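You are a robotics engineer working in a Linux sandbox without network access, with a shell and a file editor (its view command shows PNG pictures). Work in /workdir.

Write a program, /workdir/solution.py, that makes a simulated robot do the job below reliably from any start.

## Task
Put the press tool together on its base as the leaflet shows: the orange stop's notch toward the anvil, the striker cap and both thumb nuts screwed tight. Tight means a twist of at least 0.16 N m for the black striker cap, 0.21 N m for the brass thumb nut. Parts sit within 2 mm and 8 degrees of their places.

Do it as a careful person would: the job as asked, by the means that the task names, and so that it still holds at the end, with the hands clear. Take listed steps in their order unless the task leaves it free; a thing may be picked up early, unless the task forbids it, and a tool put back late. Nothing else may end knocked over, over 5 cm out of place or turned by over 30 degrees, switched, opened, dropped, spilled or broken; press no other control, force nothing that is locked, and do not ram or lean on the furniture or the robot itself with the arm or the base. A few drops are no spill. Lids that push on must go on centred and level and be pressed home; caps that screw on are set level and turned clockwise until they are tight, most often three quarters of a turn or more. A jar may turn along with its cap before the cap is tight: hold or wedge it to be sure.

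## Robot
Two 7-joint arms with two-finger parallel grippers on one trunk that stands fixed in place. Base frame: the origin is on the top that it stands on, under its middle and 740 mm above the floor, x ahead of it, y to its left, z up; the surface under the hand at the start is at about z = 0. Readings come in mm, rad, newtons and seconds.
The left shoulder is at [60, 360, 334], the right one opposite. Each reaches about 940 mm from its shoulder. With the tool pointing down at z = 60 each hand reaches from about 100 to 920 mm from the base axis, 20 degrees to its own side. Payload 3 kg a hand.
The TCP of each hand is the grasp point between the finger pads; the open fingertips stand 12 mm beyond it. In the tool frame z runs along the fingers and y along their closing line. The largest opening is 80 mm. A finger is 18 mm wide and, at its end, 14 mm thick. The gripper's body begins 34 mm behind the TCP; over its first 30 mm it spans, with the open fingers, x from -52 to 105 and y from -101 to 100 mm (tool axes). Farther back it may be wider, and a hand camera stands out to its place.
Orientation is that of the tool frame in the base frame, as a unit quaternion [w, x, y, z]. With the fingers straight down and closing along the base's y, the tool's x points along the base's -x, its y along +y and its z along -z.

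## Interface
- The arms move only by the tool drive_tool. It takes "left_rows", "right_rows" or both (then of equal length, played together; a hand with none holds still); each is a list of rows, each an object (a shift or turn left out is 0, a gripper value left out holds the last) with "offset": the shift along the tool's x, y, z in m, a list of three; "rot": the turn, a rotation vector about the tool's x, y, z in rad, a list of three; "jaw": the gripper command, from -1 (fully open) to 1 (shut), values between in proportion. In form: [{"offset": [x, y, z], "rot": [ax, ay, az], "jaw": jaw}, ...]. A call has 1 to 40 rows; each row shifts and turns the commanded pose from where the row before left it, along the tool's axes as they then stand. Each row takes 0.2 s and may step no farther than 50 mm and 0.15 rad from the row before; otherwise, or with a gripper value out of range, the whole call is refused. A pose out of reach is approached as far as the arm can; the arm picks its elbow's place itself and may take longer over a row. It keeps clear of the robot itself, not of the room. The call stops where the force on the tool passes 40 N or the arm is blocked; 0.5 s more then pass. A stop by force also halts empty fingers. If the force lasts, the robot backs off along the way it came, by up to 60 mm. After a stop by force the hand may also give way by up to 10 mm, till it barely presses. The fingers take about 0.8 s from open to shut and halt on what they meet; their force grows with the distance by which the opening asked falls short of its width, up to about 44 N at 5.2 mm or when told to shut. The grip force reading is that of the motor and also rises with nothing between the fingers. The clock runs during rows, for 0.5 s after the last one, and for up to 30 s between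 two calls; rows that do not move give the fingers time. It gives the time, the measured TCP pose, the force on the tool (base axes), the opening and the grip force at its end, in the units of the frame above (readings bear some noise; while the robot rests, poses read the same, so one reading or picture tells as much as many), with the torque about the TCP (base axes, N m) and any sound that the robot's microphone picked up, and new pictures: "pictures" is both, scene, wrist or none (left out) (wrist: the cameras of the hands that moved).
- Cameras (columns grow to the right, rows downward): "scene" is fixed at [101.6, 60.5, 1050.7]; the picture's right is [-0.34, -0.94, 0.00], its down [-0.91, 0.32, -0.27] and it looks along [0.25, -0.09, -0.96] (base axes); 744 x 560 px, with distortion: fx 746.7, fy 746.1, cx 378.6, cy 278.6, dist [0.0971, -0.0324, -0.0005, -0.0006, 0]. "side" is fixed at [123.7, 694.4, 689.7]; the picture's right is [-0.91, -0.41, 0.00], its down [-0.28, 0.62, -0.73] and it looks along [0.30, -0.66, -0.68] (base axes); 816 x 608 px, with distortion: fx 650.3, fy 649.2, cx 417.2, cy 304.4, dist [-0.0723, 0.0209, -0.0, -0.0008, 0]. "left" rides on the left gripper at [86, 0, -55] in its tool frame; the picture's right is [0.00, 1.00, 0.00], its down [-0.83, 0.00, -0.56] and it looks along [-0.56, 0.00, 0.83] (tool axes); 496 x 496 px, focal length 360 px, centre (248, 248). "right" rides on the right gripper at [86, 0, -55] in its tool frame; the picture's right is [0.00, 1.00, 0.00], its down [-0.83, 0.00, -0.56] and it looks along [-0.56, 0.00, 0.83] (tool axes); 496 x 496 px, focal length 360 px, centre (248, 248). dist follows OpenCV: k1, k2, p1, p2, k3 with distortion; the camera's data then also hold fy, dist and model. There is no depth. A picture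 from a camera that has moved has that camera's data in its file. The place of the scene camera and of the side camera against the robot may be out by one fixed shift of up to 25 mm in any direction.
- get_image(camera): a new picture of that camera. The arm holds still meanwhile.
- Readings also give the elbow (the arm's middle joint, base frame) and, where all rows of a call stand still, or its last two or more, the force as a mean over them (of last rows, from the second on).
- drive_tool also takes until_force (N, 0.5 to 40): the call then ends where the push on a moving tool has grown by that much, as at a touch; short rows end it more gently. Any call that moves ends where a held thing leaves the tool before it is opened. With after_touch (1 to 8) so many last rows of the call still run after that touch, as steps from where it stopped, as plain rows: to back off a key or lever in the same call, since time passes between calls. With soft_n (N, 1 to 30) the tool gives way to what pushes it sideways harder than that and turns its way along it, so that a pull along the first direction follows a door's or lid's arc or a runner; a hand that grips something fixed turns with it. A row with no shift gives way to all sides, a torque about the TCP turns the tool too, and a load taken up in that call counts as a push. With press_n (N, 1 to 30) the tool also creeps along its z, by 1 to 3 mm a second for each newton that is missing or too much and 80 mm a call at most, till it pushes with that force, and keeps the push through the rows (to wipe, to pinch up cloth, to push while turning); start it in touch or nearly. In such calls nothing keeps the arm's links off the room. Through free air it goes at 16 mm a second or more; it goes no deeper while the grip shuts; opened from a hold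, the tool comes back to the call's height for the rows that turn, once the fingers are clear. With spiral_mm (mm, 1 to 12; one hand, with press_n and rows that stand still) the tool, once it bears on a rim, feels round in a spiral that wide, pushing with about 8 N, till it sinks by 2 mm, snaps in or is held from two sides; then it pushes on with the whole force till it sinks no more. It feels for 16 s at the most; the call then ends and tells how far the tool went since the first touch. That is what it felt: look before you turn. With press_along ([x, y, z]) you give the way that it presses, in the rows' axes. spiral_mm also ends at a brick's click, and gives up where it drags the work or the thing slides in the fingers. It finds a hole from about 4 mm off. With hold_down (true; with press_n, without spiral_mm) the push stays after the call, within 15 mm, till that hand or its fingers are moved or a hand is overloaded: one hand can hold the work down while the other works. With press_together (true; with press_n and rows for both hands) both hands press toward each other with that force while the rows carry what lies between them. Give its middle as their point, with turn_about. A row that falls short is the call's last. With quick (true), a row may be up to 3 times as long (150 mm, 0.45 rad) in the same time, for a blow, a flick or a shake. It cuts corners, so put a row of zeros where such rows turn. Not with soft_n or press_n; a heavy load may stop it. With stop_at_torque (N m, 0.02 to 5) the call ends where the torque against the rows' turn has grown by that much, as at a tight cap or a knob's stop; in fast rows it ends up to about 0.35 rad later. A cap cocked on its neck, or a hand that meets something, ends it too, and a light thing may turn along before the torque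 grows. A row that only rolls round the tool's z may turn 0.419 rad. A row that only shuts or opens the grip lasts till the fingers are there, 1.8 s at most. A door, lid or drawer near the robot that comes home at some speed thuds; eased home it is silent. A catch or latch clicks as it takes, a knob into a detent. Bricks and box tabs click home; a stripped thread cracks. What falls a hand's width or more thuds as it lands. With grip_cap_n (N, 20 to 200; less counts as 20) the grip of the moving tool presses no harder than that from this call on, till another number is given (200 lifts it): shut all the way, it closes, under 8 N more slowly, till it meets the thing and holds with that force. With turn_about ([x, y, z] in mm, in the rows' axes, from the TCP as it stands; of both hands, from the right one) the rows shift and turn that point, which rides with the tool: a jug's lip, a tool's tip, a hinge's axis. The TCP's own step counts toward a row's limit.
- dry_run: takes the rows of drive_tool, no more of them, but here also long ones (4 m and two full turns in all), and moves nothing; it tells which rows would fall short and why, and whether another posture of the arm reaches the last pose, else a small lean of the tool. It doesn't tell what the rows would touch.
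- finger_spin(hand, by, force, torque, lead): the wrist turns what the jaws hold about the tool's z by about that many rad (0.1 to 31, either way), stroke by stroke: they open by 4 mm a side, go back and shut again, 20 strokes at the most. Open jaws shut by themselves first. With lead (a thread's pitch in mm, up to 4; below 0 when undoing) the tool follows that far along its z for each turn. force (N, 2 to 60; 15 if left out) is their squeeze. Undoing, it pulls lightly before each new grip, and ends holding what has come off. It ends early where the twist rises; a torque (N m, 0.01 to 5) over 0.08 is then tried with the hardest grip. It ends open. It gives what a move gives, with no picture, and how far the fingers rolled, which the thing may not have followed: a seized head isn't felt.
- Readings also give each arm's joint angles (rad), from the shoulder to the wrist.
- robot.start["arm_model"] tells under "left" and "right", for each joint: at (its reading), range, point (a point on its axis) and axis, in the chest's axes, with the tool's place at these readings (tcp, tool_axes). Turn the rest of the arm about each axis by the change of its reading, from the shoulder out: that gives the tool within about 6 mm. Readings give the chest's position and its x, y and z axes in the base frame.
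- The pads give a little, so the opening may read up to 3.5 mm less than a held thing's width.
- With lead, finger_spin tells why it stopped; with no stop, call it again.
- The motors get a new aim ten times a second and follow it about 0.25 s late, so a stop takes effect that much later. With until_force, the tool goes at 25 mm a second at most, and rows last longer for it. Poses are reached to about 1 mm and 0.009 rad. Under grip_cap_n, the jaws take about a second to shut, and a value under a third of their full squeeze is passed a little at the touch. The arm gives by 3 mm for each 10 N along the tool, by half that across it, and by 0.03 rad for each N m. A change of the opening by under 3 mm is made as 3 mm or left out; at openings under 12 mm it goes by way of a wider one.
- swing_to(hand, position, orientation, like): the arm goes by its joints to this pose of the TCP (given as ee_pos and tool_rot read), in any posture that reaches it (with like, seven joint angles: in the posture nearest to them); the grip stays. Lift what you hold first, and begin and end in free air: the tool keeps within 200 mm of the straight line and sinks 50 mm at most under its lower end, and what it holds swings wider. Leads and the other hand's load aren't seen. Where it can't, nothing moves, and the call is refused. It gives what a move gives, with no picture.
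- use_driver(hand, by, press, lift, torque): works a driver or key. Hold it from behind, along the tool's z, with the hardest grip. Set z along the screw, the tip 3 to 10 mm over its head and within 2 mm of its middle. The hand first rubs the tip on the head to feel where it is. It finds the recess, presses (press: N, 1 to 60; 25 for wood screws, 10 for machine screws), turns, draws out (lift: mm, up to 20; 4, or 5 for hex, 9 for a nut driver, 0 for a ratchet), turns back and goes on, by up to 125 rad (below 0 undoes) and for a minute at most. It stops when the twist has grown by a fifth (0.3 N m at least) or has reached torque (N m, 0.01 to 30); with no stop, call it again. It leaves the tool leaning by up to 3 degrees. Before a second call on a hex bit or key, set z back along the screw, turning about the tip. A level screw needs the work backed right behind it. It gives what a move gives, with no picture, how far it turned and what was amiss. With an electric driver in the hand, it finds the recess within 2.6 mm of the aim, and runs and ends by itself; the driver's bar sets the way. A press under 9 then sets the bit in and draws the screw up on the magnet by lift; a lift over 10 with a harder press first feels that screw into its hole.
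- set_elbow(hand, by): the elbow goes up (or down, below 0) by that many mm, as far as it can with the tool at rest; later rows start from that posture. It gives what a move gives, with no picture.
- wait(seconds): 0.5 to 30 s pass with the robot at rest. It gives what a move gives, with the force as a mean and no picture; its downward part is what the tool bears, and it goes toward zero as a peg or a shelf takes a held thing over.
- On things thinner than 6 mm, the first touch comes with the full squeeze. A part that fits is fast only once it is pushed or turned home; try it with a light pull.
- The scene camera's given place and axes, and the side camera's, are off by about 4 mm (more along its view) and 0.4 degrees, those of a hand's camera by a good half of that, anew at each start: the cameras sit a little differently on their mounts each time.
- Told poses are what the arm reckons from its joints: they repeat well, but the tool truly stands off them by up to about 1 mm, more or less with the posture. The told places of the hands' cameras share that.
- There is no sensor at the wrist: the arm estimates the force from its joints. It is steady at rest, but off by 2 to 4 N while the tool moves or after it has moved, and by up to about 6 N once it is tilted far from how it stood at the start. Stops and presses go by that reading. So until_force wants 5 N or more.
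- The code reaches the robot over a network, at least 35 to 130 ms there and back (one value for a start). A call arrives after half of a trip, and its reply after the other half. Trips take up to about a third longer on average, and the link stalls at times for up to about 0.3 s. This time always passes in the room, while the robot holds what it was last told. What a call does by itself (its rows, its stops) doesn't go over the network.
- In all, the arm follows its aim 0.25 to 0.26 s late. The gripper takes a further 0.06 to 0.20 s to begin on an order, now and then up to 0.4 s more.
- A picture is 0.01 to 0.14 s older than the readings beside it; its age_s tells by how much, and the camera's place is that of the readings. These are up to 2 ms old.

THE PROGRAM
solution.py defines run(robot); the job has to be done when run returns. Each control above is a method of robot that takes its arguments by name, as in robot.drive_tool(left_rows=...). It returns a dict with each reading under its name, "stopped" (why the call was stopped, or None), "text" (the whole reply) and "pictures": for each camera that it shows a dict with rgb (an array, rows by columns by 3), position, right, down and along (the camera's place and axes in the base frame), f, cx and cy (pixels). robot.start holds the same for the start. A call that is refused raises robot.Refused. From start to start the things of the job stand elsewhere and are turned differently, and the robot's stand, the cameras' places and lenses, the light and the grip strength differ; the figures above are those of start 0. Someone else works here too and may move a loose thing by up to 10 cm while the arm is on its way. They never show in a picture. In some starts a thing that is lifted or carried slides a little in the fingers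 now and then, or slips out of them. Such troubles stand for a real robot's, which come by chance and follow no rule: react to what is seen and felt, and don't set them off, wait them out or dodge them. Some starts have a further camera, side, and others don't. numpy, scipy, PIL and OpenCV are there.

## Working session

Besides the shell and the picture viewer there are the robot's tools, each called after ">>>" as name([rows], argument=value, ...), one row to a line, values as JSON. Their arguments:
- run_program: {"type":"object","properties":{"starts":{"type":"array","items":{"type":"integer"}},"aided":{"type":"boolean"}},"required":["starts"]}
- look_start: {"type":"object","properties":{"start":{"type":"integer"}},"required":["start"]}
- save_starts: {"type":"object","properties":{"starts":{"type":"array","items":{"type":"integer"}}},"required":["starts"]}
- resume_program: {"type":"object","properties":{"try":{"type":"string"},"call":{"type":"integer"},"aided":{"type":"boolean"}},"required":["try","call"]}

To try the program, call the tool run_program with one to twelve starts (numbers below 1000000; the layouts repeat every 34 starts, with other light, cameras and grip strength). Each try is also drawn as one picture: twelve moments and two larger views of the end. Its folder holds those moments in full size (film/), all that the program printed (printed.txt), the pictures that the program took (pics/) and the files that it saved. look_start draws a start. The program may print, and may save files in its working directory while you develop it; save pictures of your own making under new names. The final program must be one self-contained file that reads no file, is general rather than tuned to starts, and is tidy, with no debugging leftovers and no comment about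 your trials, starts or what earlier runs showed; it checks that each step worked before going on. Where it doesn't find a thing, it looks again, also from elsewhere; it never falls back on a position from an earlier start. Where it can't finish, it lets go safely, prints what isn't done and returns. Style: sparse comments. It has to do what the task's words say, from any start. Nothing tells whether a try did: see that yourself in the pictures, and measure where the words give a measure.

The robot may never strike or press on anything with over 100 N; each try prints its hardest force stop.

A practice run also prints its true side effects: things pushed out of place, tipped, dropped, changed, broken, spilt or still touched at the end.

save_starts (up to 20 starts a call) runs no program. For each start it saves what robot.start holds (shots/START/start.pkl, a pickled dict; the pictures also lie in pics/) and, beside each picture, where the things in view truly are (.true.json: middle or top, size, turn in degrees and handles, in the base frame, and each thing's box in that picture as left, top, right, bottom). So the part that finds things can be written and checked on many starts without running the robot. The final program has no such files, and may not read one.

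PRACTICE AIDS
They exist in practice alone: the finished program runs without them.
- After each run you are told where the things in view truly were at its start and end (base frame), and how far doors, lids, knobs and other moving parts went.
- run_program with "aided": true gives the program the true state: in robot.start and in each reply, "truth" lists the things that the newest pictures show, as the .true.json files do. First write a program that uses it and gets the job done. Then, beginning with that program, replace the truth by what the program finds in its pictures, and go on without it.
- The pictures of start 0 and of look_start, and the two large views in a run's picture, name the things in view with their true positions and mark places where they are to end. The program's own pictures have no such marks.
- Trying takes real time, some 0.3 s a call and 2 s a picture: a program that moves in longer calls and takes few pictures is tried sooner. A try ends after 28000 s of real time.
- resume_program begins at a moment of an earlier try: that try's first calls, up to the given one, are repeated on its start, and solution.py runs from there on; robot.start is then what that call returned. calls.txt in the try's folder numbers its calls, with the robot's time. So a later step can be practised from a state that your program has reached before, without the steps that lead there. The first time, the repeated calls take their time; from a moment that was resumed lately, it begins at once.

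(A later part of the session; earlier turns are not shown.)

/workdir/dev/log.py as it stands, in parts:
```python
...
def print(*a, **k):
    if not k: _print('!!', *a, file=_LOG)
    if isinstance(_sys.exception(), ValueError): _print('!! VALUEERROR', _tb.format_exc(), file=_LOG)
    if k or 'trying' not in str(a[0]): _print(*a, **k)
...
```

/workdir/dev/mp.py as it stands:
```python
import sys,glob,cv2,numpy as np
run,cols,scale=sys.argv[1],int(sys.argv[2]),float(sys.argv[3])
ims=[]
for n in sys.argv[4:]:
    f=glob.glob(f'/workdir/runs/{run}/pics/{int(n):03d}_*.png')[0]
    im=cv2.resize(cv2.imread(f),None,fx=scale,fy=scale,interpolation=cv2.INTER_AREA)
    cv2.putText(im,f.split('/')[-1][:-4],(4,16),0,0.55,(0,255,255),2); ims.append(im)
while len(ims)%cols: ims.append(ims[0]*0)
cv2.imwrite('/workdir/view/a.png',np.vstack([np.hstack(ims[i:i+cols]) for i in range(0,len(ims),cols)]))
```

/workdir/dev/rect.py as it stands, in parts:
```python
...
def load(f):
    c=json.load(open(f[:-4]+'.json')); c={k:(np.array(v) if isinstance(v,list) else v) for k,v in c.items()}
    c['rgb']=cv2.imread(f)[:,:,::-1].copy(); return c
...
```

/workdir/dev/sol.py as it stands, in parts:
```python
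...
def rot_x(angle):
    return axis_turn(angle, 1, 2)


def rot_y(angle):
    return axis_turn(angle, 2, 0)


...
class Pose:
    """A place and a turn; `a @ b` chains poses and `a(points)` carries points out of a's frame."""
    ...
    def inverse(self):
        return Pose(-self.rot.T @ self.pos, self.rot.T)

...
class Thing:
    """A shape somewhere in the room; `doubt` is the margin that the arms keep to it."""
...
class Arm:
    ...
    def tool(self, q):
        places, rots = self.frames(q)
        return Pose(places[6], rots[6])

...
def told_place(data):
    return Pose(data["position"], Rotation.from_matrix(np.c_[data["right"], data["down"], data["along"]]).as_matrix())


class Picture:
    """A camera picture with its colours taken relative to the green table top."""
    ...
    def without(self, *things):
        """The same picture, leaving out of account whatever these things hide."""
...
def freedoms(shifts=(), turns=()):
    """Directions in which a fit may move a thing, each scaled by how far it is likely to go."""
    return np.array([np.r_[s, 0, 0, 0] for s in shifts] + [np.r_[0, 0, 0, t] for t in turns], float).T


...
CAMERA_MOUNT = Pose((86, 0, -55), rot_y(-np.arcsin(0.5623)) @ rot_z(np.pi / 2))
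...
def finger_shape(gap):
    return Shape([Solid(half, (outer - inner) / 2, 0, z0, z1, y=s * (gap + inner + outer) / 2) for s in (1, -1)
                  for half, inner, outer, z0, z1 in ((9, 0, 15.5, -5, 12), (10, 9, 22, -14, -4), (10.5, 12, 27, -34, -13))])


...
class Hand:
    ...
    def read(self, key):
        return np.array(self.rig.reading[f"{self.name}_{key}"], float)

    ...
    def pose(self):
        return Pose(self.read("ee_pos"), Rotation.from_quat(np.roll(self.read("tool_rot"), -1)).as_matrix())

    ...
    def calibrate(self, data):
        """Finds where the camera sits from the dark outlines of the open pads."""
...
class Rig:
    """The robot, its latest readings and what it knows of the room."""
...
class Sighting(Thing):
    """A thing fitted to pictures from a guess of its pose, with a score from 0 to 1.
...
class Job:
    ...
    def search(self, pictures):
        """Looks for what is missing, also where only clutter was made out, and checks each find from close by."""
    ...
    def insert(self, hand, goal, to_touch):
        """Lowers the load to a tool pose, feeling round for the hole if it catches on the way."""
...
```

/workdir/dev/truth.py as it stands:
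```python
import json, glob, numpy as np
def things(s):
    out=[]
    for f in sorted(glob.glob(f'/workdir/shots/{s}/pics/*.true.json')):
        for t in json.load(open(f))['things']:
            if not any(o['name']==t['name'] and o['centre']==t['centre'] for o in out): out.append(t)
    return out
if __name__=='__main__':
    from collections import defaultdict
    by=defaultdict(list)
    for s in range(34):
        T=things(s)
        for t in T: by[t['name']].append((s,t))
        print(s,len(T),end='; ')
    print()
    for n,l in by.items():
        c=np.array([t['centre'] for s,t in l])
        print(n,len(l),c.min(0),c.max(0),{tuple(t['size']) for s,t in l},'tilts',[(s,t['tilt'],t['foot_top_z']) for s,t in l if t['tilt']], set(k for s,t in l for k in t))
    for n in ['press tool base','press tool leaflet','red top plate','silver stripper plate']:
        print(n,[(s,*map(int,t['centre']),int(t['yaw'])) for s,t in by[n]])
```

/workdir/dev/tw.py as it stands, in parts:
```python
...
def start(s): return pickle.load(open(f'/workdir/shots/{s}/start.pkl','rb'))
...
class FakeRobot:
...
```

View /workdir/view/a.png

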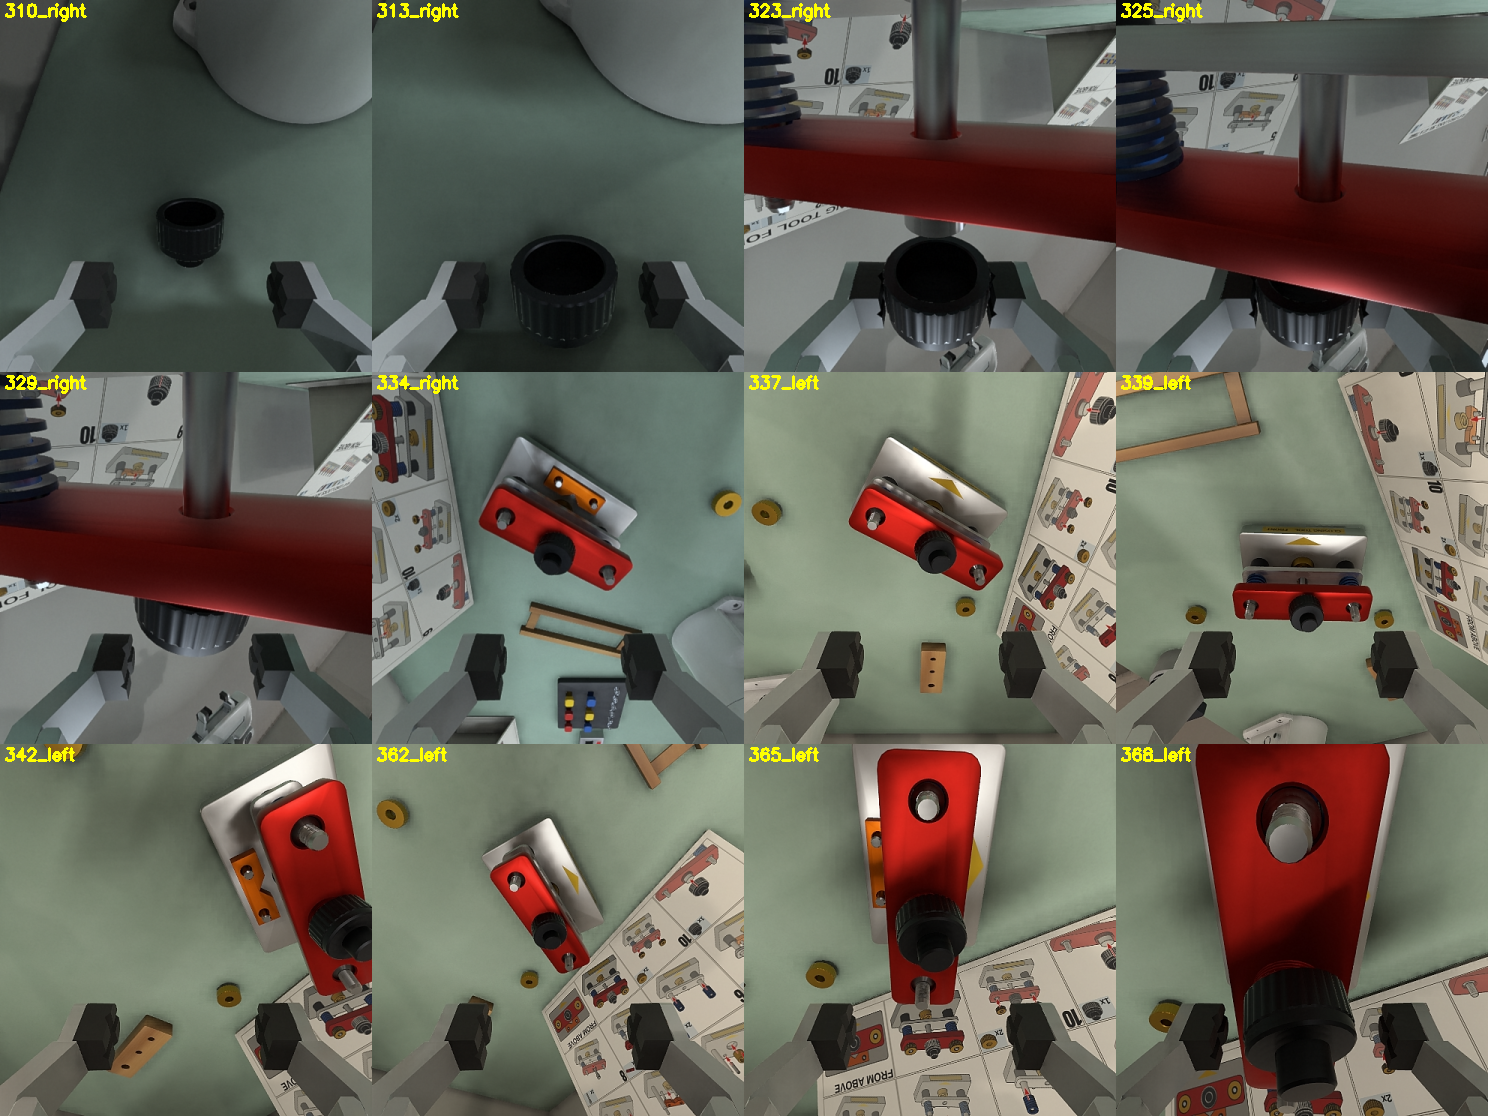

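```bash
cd /workdir && cat dev/tw.py | head -60; python3 dev/mp.py 037_start334 3 1.0 329 334 337 339 365 368
```

```text
# true worlds for offline checks
import sys; sys.path.insert(0,'/workdir/dev')
from sol import *
from truth import things
import pickle
np.set_printoptions(precision=2,suppress=True,linewidth=200)
KIND={'press tool base':'base','brass anvil':'anvil','steel dowel':'dowel','orange back stop':'stop','black stop collar':'collar','blue die spring':'spring','silver stripper plate':'stripper','red top plate':'plate','steel punch':'punch','black striker cap':'cap','brass thumb nut':'nut','wooden pin block':'block','wooden plate rest':'rack','press tool leaflet':'leaflet'}
def true_things(T):
    out=[]
    for t in T:
        k=KIND.get(t['name'])
        if not k: continue
        x,y,z=t['centre'];a=np.radians(t['yaw'])
        if k=='leaflet': P=flat_pose(x,y,0,a)@Pose((0,-96.5,0),rot_x(LEAFLET_LEAN))
        else: P=flat_pose(x,y,z-t['size'][2]/2,a)
        out.append(Thing(k,P,10 if k=='leaflet' else 1))
    return out
def start(s): return pickle.load(open(f'/workdir/shots/{s}/start.pkl','rb'))
WALL={0:-540,1:-540,2:-1040,3:-540,4:-590,5:-540,6:-640,7:-540,8:-540,9:-540,10:-540,11:-1040,12:-640,13:-640,14:-940,15:-1040,16:-740,17:-640,18:-540,19:-740,20:-540,21:-740,22:-540,23:-540,24:-640,25:-740,26:-540,27:-590,28:-540,29:-740,30:-840,31:-640,32:-640,33:-640}
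LEAF={2:(610,-380),3:(610,20),8:(610,0),11:(630,-410),14:(610,-350),15:(640,-460),18:(620,0),26:(610,20),32:(610,0)}
def true_room(s):
    r=Room(); r.right_wall=WALL[s]+5; r.back_wall=690 if s in(4,13,27,28) else 740
    T=things(s)
    if s in LEAF: T.append({'name':'press tool leaflet','centre':[*LEAF[s],133],'yaw':-90})
    r.things=true_things(T); return r
import glob, os
class FakeRobot:
    class Refused(Exception): pass
    def __init__(s,start): s.start=start
_S0=None
def rec(path):
    global _S0
    _S0=_S0 or start(0)
    c,p,reading,truth=pickle.load(open(path,'rb')); p['rgb']=cv2.imdecode(p['rgb'],1)
    reading=dict(reading,arm_model=_S0['arm_model'])
    return c,p,reading,truth
def draw(pic,things,others=(),scale=1,col=(0,255,255),im=None):
    if im is None: im=cv2.resize(np.ascontiguousarray(pic.rgb[:,:,::-1]),None,fx=scale,fy=scale,interpolation=cv2.INTER_CUBIC)
    for t in things:
        blockers=pic.blockers; pic.blockers=[b for b in blockers if b is not t]
        _,px,n=pic.edges_of(t.shape,t.pose,[o for o in others if o is not t]); pic.blockers=blockers
        for u in (px+.5)*scale-.5: im[int(round(u[1])),int(round(u[0]))]=col
    return im
def pictures(run,only=None):
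    """a rig and the recorded hand pictures of a run, calibrated"""
    if not run.startswith('/'): run='/workdir/runs/'+run
    out=[]; rig=None
    for f in sorted(glob.glob(run+'/rec/*.pkl')):
        if rig and only is not None and int(os.path.basename(f)[:4]) not in only: continue
        c,p,reading,truth=rec(f)
        if c not in('left','right'): continue
        if rig is None:
            rig=Rig(FakeRobot(dict(reading,left_finger_gap=80,right_finger_gap=80)))
            for h in rig.hands:
                h.calibrate(dict(p,rgb=cv2.imread(f'{run}/pics/000_{h.name}.png')[:,:,::-1]))
            if only is not None and int(os.path.basename(f)[:4]) not in only: continue
        rig.reading=reading; h=rig.hands[c=='right']
        pic=h.picture(p); pic.rgb=p['rgb']; pic.truth=true_things(truth or []); pic.raw=truth; pic.name=run[-10:]+'/'+os.path.basename(f)[:-4]; pic.gap=h.gap; pic.grip=reading[c+'_grip_force']; pic.hand=h
        out.append(pic)
    return rig,out
```

View /workdir/view/a.png

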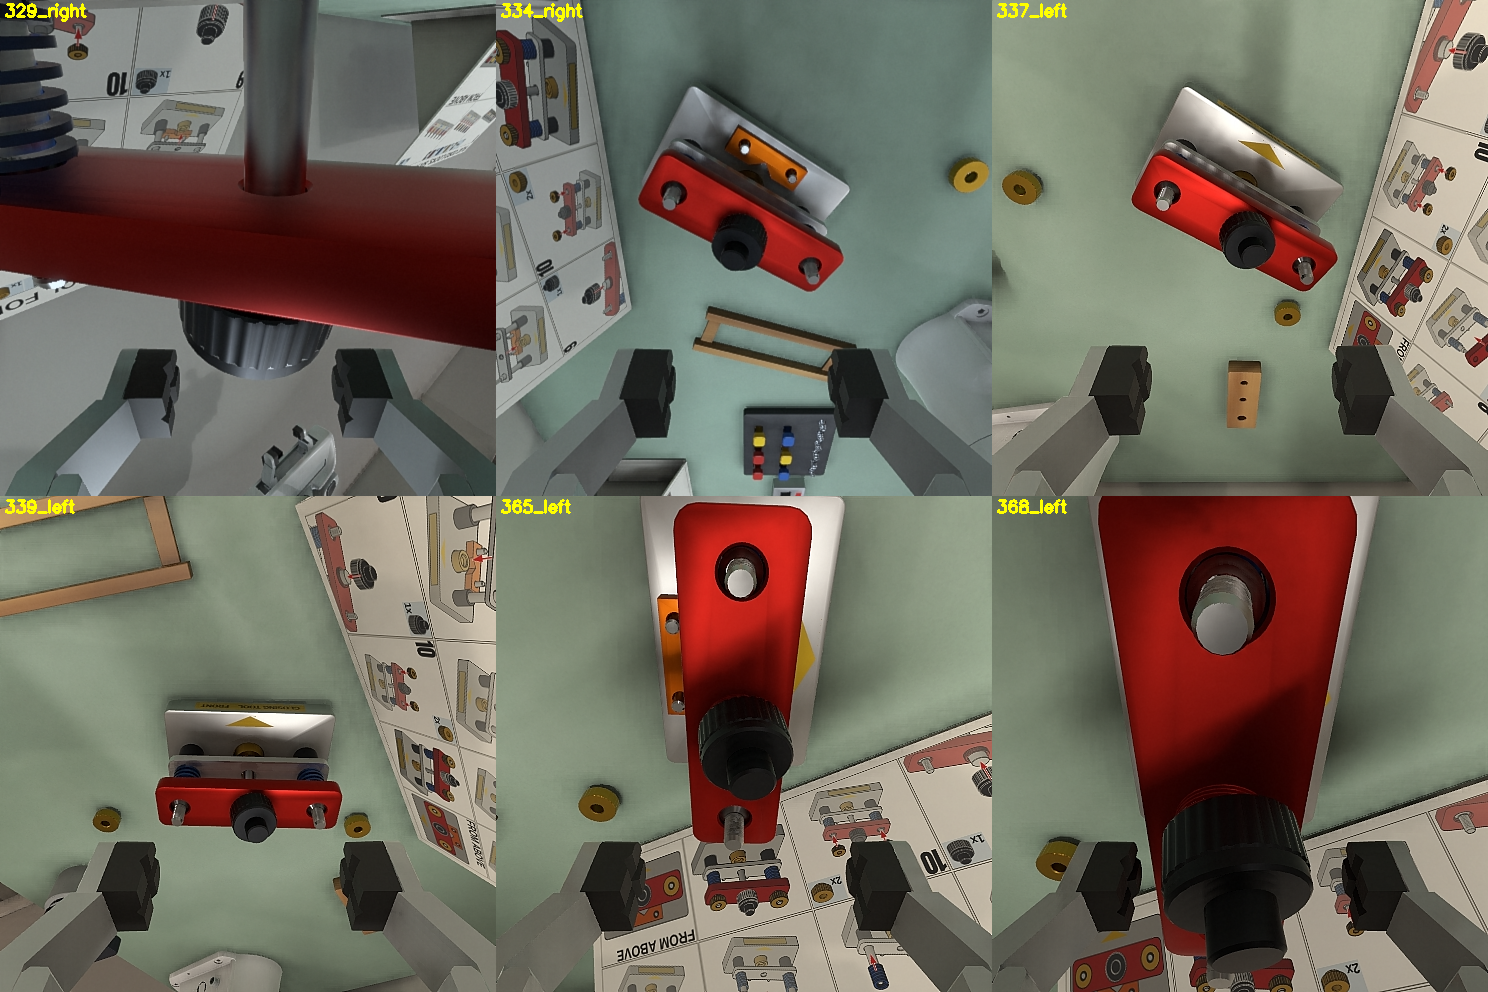

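```bash
cd /workdir && cat > dev/tp.py <<'E'
# pictures of a run without logs
import sys; sys.path.insert(0,'/workdir/dev')
from tw import *
import json
def raw(run,n,name=None):
    f=glob.glob(f'/workdir/runs/{run}/pics/{n:03d}_{name or "*"}.png')[0]
    return f[:-4].split('_')[-1],dict(json.load(open(f[:-3]+'json')),rgb=cv2.imread(f)[:,:,::-1])
def mounts(run):
    rig=Rig(FakeRobot(start(0)))
    for f in sorted(glob.glob(f'/workdir/runs/{run}/pics/0[0-3]*_[lr]*.png')):
        n,c=os.path.basename(f)[:-4].split('_'); rig.hands[c=='right'].calibrate(raw(run,int(n),c)[1])
    return {h.name:h.mount for h in rig.hands}
def pic(run,n,M,gap=80):
    c,d=raw(run,n); tool=told_place(d)@CAMERA_MOUNT.inverse()
    p=Picture(d,tool@M[c]); p.tool=tool; p.rgb=d['rgb']
    return p.without(Thing('fingers',tool,shape=finger_shape(gap)))
E
OMP_NUM_THREADS=1 python3 - <<'E'
import sys; sys.path.insert(0,'/workdir/dev')
from tp import *
run='037_start334'; M=mounts(run); print({k:v.pos for k,v in M.items()})
for ns in ((334,),(337,),(339,),(365,),(368,),(334,337,365),(448,450,452)):
    P=[pic(run,n,M) for n in ns]
    best=max((Sighting('cap',Pose((340,106.5,z),rot_x(a)@rot_y(b)),P,3,freedoms(np.diag([3,3,3.]),0.2*np.eye(3)[:2])) for z in (109,114,119) for a in (-.15,0,.15) for b in (-.15,0,.15)),key=lambda t:t.fit.share)
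    print(ns,best.pose.pos,best.middle,np.degrees(best.pose.tilt),best.fit.share, best.pose.rot[:,2])
for n in (310,313,323,325,329,365,368,441,444): 
    p=pic(run,n,M); print(n,p.tool.pos,p.tool.rot[:,2])
E
python3 dev/mp.py 037_start334 5 0.6 368 372 423 426 429 439 441 444 448 450 501 503 510 513 516 518 520 523 525 528 531 540 546 548 554
```

```text
{'left': array([ 85.88,  -0.52, -56.66]), 'right': array([ 87.07,  -2.44, -56.49])}
(334,) [343.67 108.34 107.17] [346.34 109.05 122.93] 9.929692922625351 0.8874195242461224 [0.17 0.04 0.99]
(337,) [342.97 105.82 106.43] [346.18 106.19 122.1 ] 11.635540710670549 0.8724368240763257 [0.2  0.02 0.98]
(339,) [343.47 106.34 108.05] [346.45 106.86 123.77] 10.870802451359646 0.9563425714371407 [0.19 0.03 0.98]
(365,) [342.67 106.27 107.28] [346.56 106.86 122.79] 14.21468936531885 0.7675367272238749 [0.24 0.04 0.97]
(368,) [343.26 105.77 107.42] [346.18 106.85 123.12] 11.19824400103872 0.6714640952277807 [0.18 0.07 0.98]
(334, 337, 365) [342.95 106.71 108.61] [346.09 107.62 124.27] 11.805137368241502 0.6779232539595551 [0.2  0.06 0.98]
(448, 450, 452) [344.02 106.46 111.11] [349.93 105.37 125.93] 22.07280164287046 0.6987898653714619 [ 0.37 -0.07  0.93]
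310 [ 248.2  -408.05   71.53] [-0.74 -0.13 -0.66]
313 [ 222.31 -412.41   23.03] [-0.74 -0.12 -0.66]
323 [337.05 104.79 148.22] [ 0.72  0.67 -0.18]
325 [341.46 104.62 133.48] [ 0.73  0.67 -0.12]
329 [341.62 104.32 148.49] [ 0.73  0.67 -0.12]
365 [345.74 106.38 184.24] [ 0. -0. -1.]
368 [350.59 105.55 120.94] [ 0.  0. -1.]
441 [336.76 177.79 201.32] [-0. -0. -1.]
444 [468.96 177.03 201.11] [-0. -0. -1.]
```

View /workdir/view/a.png

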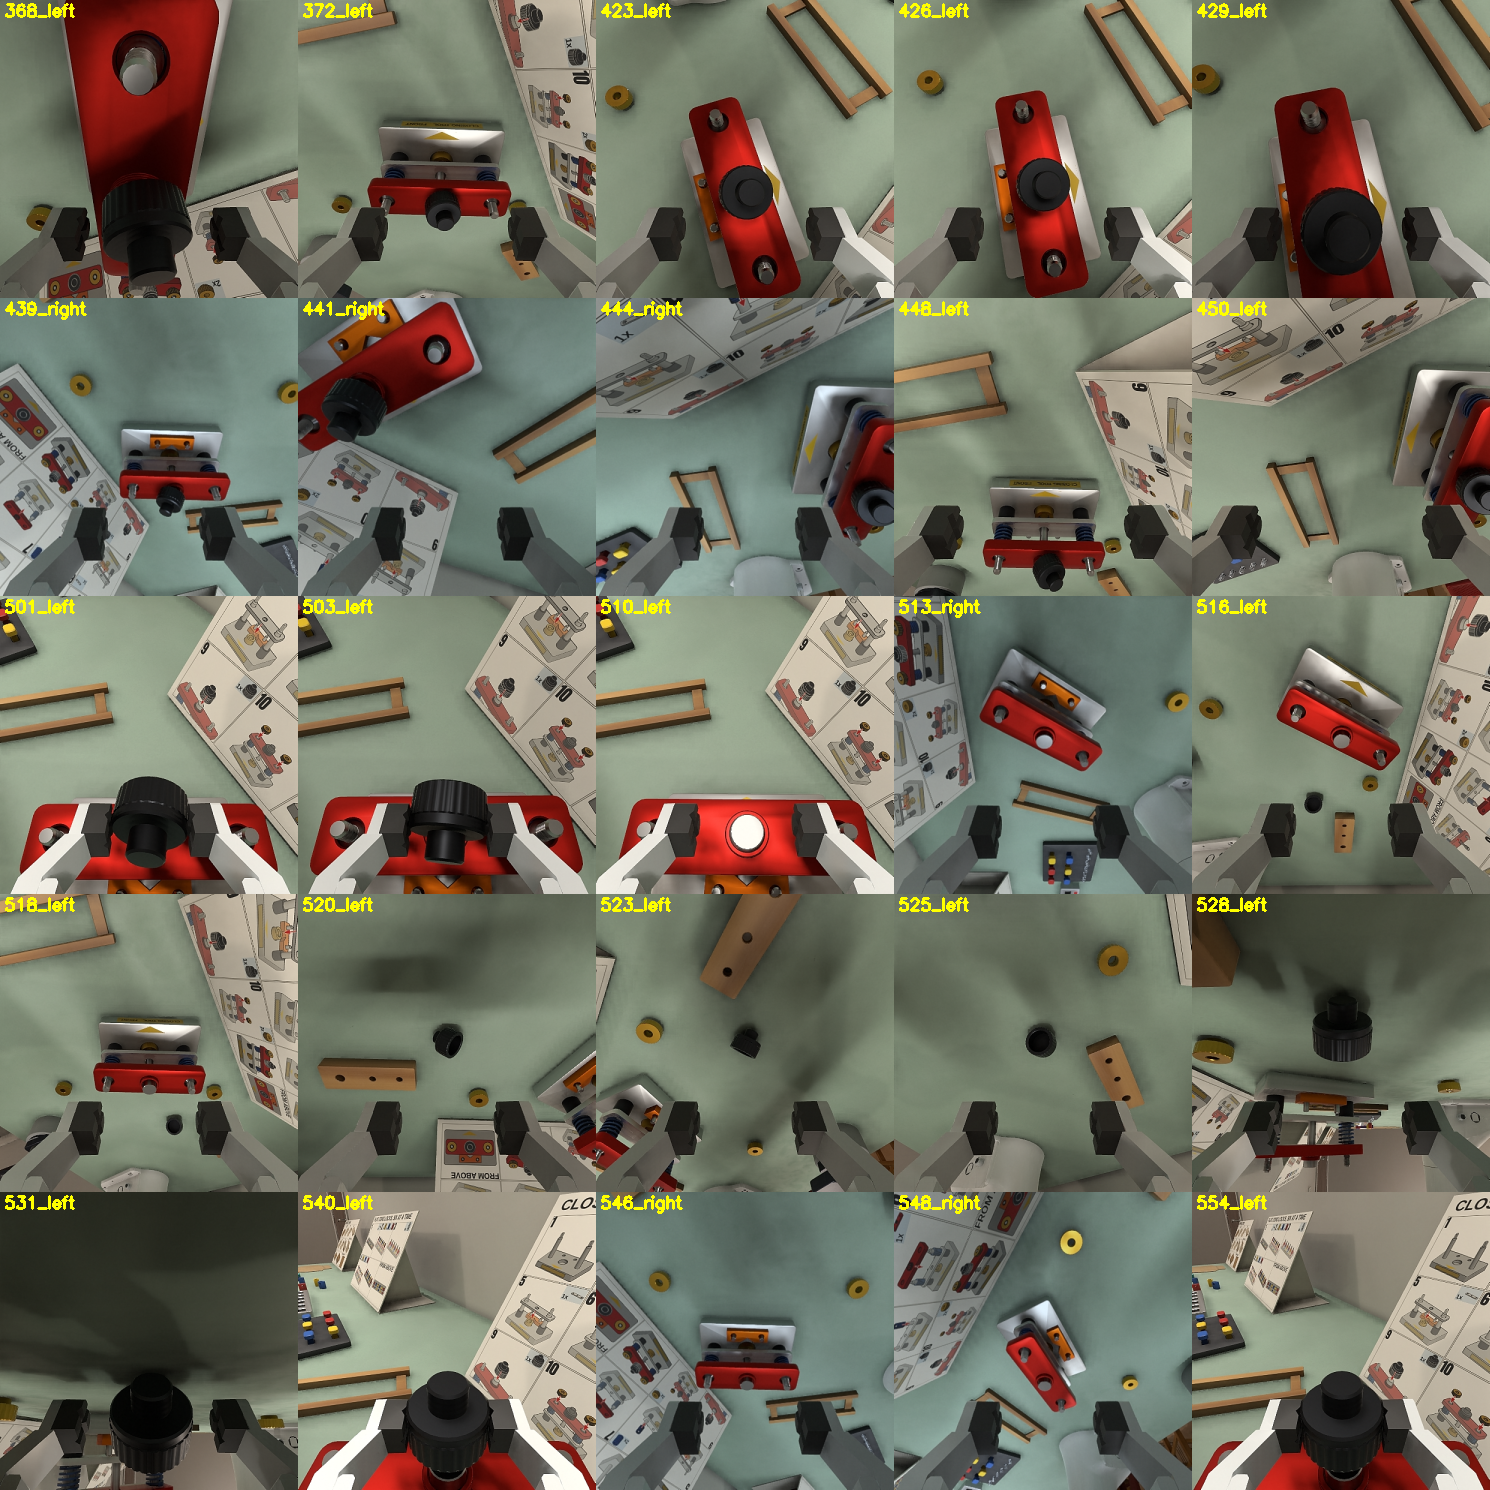

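```bash
cd /workdir && python3 dev/mp.py 037_start334 5 0.6 573 575 577 582 585 599 606 608 615 623 626 637 640 642 645 648 658 660 667 678 685 688 698 700 707
```

```text
(no output)
```

View /workdir/view/a.png

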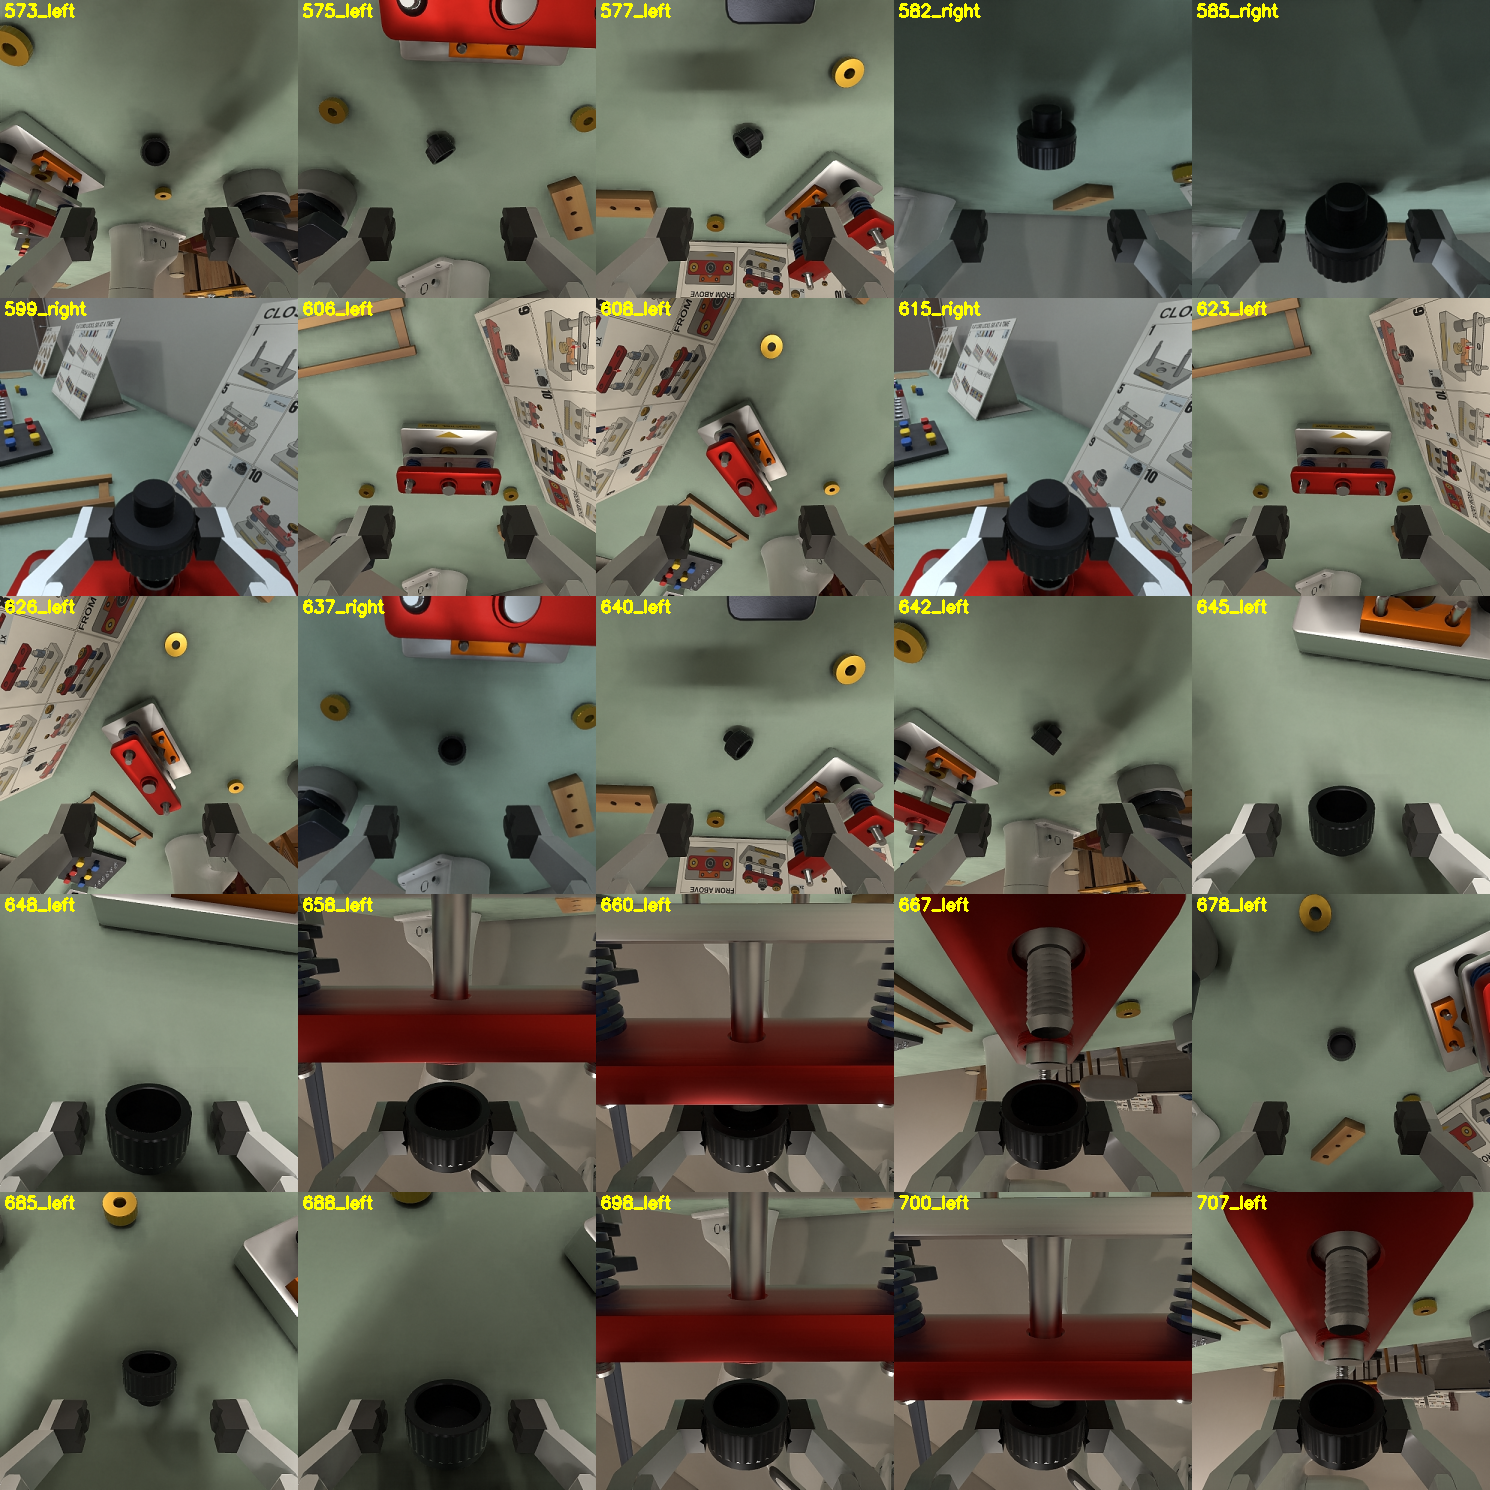

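```bash
cd /workdir && python3 - <<'E'
import glob,re,collections
for f in sorted(glob.glob('runs/0[23]*/log.txt')):
    L=open(f).read().split('\n')
    for i,l in enumerate(L):
        m=re.match(r'> pick <(\w+) .*grip\(([\d.]+) ([\d.]+) askew [\d.]+ lie ([1-9])\)',l)
        if m and int(f[5:8])>=22:
            ev=[]
            for k in L[i+1:]:
                if k.startswith('> pick') or k.startswith('> finish') or k.startswith('> tighten'): break
                if k.startswith('> ') and not k.startswith('> search'): ev.append(k.split()[1])
                elif k.startswith('!!'): ev.append('!'+k[3:40])
                elif k.startswith('< measure'): ev.append('m='+k.split()[3])
                elif k.startswith('< inspect'): ev.append('I'+(re.search(r'lie (\d)',k) or 'xx0')[1 if 'lie' in k else 2])
            print(f[5:-8],m[1],'lie',m[4],'c',m[3],' '.join(ev)[:130])
E
cat dev/drop3.py; cat dev/drop4.py
```

```text
024_start71 anvil lie 2 c 1.7 find_near I0 I0 set_aside
024_start71 anvil lie 2 c 1.7 find_near I0 I0
024_start77 anvil lie 1 c 1.8 deliver m=-1.60
024_start77 collar lie 1 c 1.8 deliver m=-2.14
024_start77 spring lie 1 c 1.7 deliver m=-1.97
024_start77 spring lie 1 c 1.7 deliver m=-1.75
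024_start77 punch lie 1 c 1.7 find_near I0 set_aside find_near I0 !no hand can take the punch; trying ag recover set_aside find_near !no hand can take the punch
024_start77 punch lie 1 c 2.3 deliver m=0.01
024_start77 cap lie 1 c 1.7 
024_start77 cap lie 1 c 1.7 find_near I0
024_start77 cap lie 1 c 1.7 find_near I0
024_start77 cap lie 1 c 1.7 find_near I0
024_start77 cap lie 1 c 1.7 find_near I0
024_start77 cap lie 1 c 1.7 
024_start77 cap lie 1 c 1.7 !the cap is not in the fingers; trying recover find_lost I0
024_start77 cap lie 1 c 1.7 
024_start77 cap lie 1 c 1.7 deliver !the cap did not go in; trying again recover deliver !the cap did not go in; trying again recover deliver put_down I0
024_start77 cap lie 1 c 1.7 deliver m=-2.83
024_start77 nut lie 2 c 1.7 put_down I1
024_start77 nut lie 1 c 1.7 deliver !the nut did not go in; trying again recover m=-1.40
024_start92 anvil lie 2 c 1.7 put_down I1
024_start92 anvil lie 1 c 1.8 deliver m=0.55
026_start93 spring lie 1 c 1.7 deliver m=0.47
027_start143 collar lie 1 c 1.8 deliver m=-1.70
027_start160 spring lie 1 c 1.7 deliver !the right arm finds no clear way; try recover deliver m=-0.25
027_start73 collar lie 1 c 1.7 deliver m=-1.57
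028_start61 anvil lie 2 c 1.7 put_down !the right arm was stopped on its way: recover deliver put_down !the right arm was stopped on its way: recover deliver pu
028_start62 dowel lie 1 c 1.7 deliver m=-0.38
028_start62 dowel lie 1 c 1.7 deliver m=1.71
028_start63 anvil lie 1 c 1.7 deliver m=0.13
028_start63 dowel lie 1 c 2.3 deliver m=-0.03
028_start63 dowel lie 1 c 2.3 deliver m=-0.61
028_start63 collar lie 1 c 1.7 deliver m=-1.30
028_start63 spring lie 1 c 6.0 deliver m=-1.86
028_start63 punch lie 1 c 1.7 deliver m=1.22
028_start64 dowel lie 1 c 1.7 deliver m=1.07
028_start64 dowel lie 1 c 1.7 deliver m=-2.08
028_start64 collar lie 1 c 1.7 deliver m=1.44
028_start64 collar lie 1 c 2.3 deliver m=-0.25
028_start64 spring lie 1 c 1.7 deliver m=-0.50
028_start64 spring lie 1 c 1.7 deliver m=-0.91
028_start64 punch lie 1 c 7.5 deliver m=0.31
029_start61 cap lie 2 c 2.4 !dropped on purpose; trying again recover find_lost I0
029_start61 cap lie 2 c 1.8 put_down I2 !ok cap
029_start61 nut lie 2 c 1.7 put_down I1
029_start61 nut lie 1 c 1.7 !dropped on purpose; trying again recover find_lost I0 set_aside
029_start61 nut lie 2 c 1.7 put_down I1
029_start61 nut lie 1 c 1.7 put_down I0 !ok nut
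029_start61 anvil lie 2 c 1.7 put_down I1
029_start61 anvil lie 1 c 1.7 find_near I0 set_aside
029_start61 anvil lie 1 c 6.0 put_down I1
029_start61 anvil lie 1 c 1.7 !dropped on purpose; trying again recover find_lost I0
029_start63 nut lie 2 c 1.7 !the fingers did not get round the nut recover set_aside
029_start63 nut lie 2 c 1.7 put_down I1
029_start63 nut lie 1 c 6.0 !dropped on purpose; trying again recover find_lost I0 I0
029_start63 nut lie 1 c 1.7 put_down I0 !ok nut
029_start63 anvil lie 2 c 1.7 put_down I1 set_aside
029_start63 anvil lie 1 c 2.3 put_down I0
029_start63 anvil lie 1 c 6.0 put_down I1
029_start63 anvil lie 1 c 1.8 put_down I0 !ok anvil
029_start66 cap lie 2 c 2.3 !dropped on purpose; trying again recover find_lost I0
029_start66 stop lie 1 c 1.8 !dropped on purpose; trying again recover find_lost I0
029_start66 anvil lie 2 c 1.7 put_down I1
029_start66 anvil lie 1 c 7.5 put_down I0 !ok anvil
029_start67 cap lie 2 c 12.0 put_down I2
029_start67 cap lie 2 c 2.3 !dropped on purpose; trying again recover find_lost I0
029_start67 cap lie 2 c 1.8 !dropped on purpose; trying again recover find_lost I0
029_start67 cap lie 2 c 2.3 !dropped on purpose; trying again recover find_lost I0
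029_start67 cap lie 2 c 1.8 put_down I2 !ok cap
029_start67 stop lie 2 c 1.7 put_down I0
029_start67 stop lie 2 c 1.7 put_down I0
030_start205 dowel lie 1 c 12.0 find_near I0 I0 I0 I0 I0 I0 set_aside find_near I0 !no hand can take the dowel; trying ag recover
030_start205 dowel lie 1 c 1.7 !the left arm was stopped on its way:  recover
030_start205 dowel lie 1 c 2.3 !the left arm was stopped on its way:  recover
030_start205 dowel lie 1 c 1.7 !the left arm was stopped on its way:  recover
030_start205 dowel lie 1 c 2.3 !Giving up: the left arm was stopped o
033_start205 anvil lie 1 c 1.8 set_aside
033_start205 anvil lie 1 c 2.4 
033_start205 anvil lie 1 c 1.8 find_near find_lost I0 I0
033_start205 anvil lie 1 c 1.8 set_aside
033_start205 anvil lie 1 c 12.0 set_aside
033_start205 anvil lie 1 c 12.0 set_aside
033_start205 anvil lie 1 c 7.5 set_aside find_near I0 !no hand can take the anvil; trying ag recover
033_start205 anvil lie 1 c 1.8 set_aside
033_start205 anvil lie 1 c 12.0 set_aside
033_start205 anvil lie 1 c 12.0 set_aside
033_start205 anvil lie 1 c 7.5 set_aside find_near !no hand can take the anvil; trying ag recover find_lost I0 !Giving up: the anvil was not found
036_start319 collar lie 1 c 1.7 deliver m=1.20
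036_start320 dowel lie 1 c 1.7 deliver m=1.08
036_start325 punch lie 1 c 1.7 deliver m=-0.06
036_start328 collar lie 1 c 2.3 deliver m=-0.36
_ins = Job.insert
_DROPPED = collections.Counter()
def _ins2(job, hand, goal, to_touch):
    seat = next(s for s in job.seats if not s.done)
    if _DROPPED[seat] < (2 if seat.kind == 'anvil' else 1):
        _DROPPED[seat] += 1
        rng = np.random.default_rng(int(abs(hand.pose.pos[0]) * 10))
        a = rng.uniform(0, 6.3); r = rng.uniform(1, 3.5)
        hand.shift(vec(r * np.cos(a), r * np.sin(a), rng.uniform(0, 14)))
        hand.set_jaws(min(hand.load.width + 12, 80)); hand.shift(25 * UP); hand.set_jaws(0); log('DROP', seat.kind, hand.pose.pos, r)
        hand.shift(-0.1 * UP)
        raise Trouble('dropped on purpose')
    return _ins(job, hand, goal, to_touch)
Job.insert = _ins2
_ins = Job.insert
_DROPPED = collections.Counter()
def _ins2(job, hand, goal, to_touch):
    seat = next(s for s in job.seats if not s.done)
    if _DROPPED[seat] < 4:
        _DROPPED[seat] += 1
        rng = np.random.default_rng(int(abs(hand.pose.pos[0]) * 10) + _DROPPED[seat] - 1)
        a = rng.uniform(0, 6.3); r = rng.uniform(1.5, 4.5)
        hand.shift(vec(r * np.cos(a), r * np.sin(a), rng.uniform(0, 14)))
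        hand.set_jaws(min(hand.load.width + 12, 80)); hand.shift(25 * UP); hand.set_jaws(0); log('DROP', seat.kind, hand.pose.pos, r)
        hand.shift(-0.1 * UP)
        raise Trouble('dropped on purpose')
    return _ins(job, hand, goal, to_touch)
Job.insert = _ins2
_ls = leaflet_seats
def leaflet_seats(): return _ls()[:1]
```

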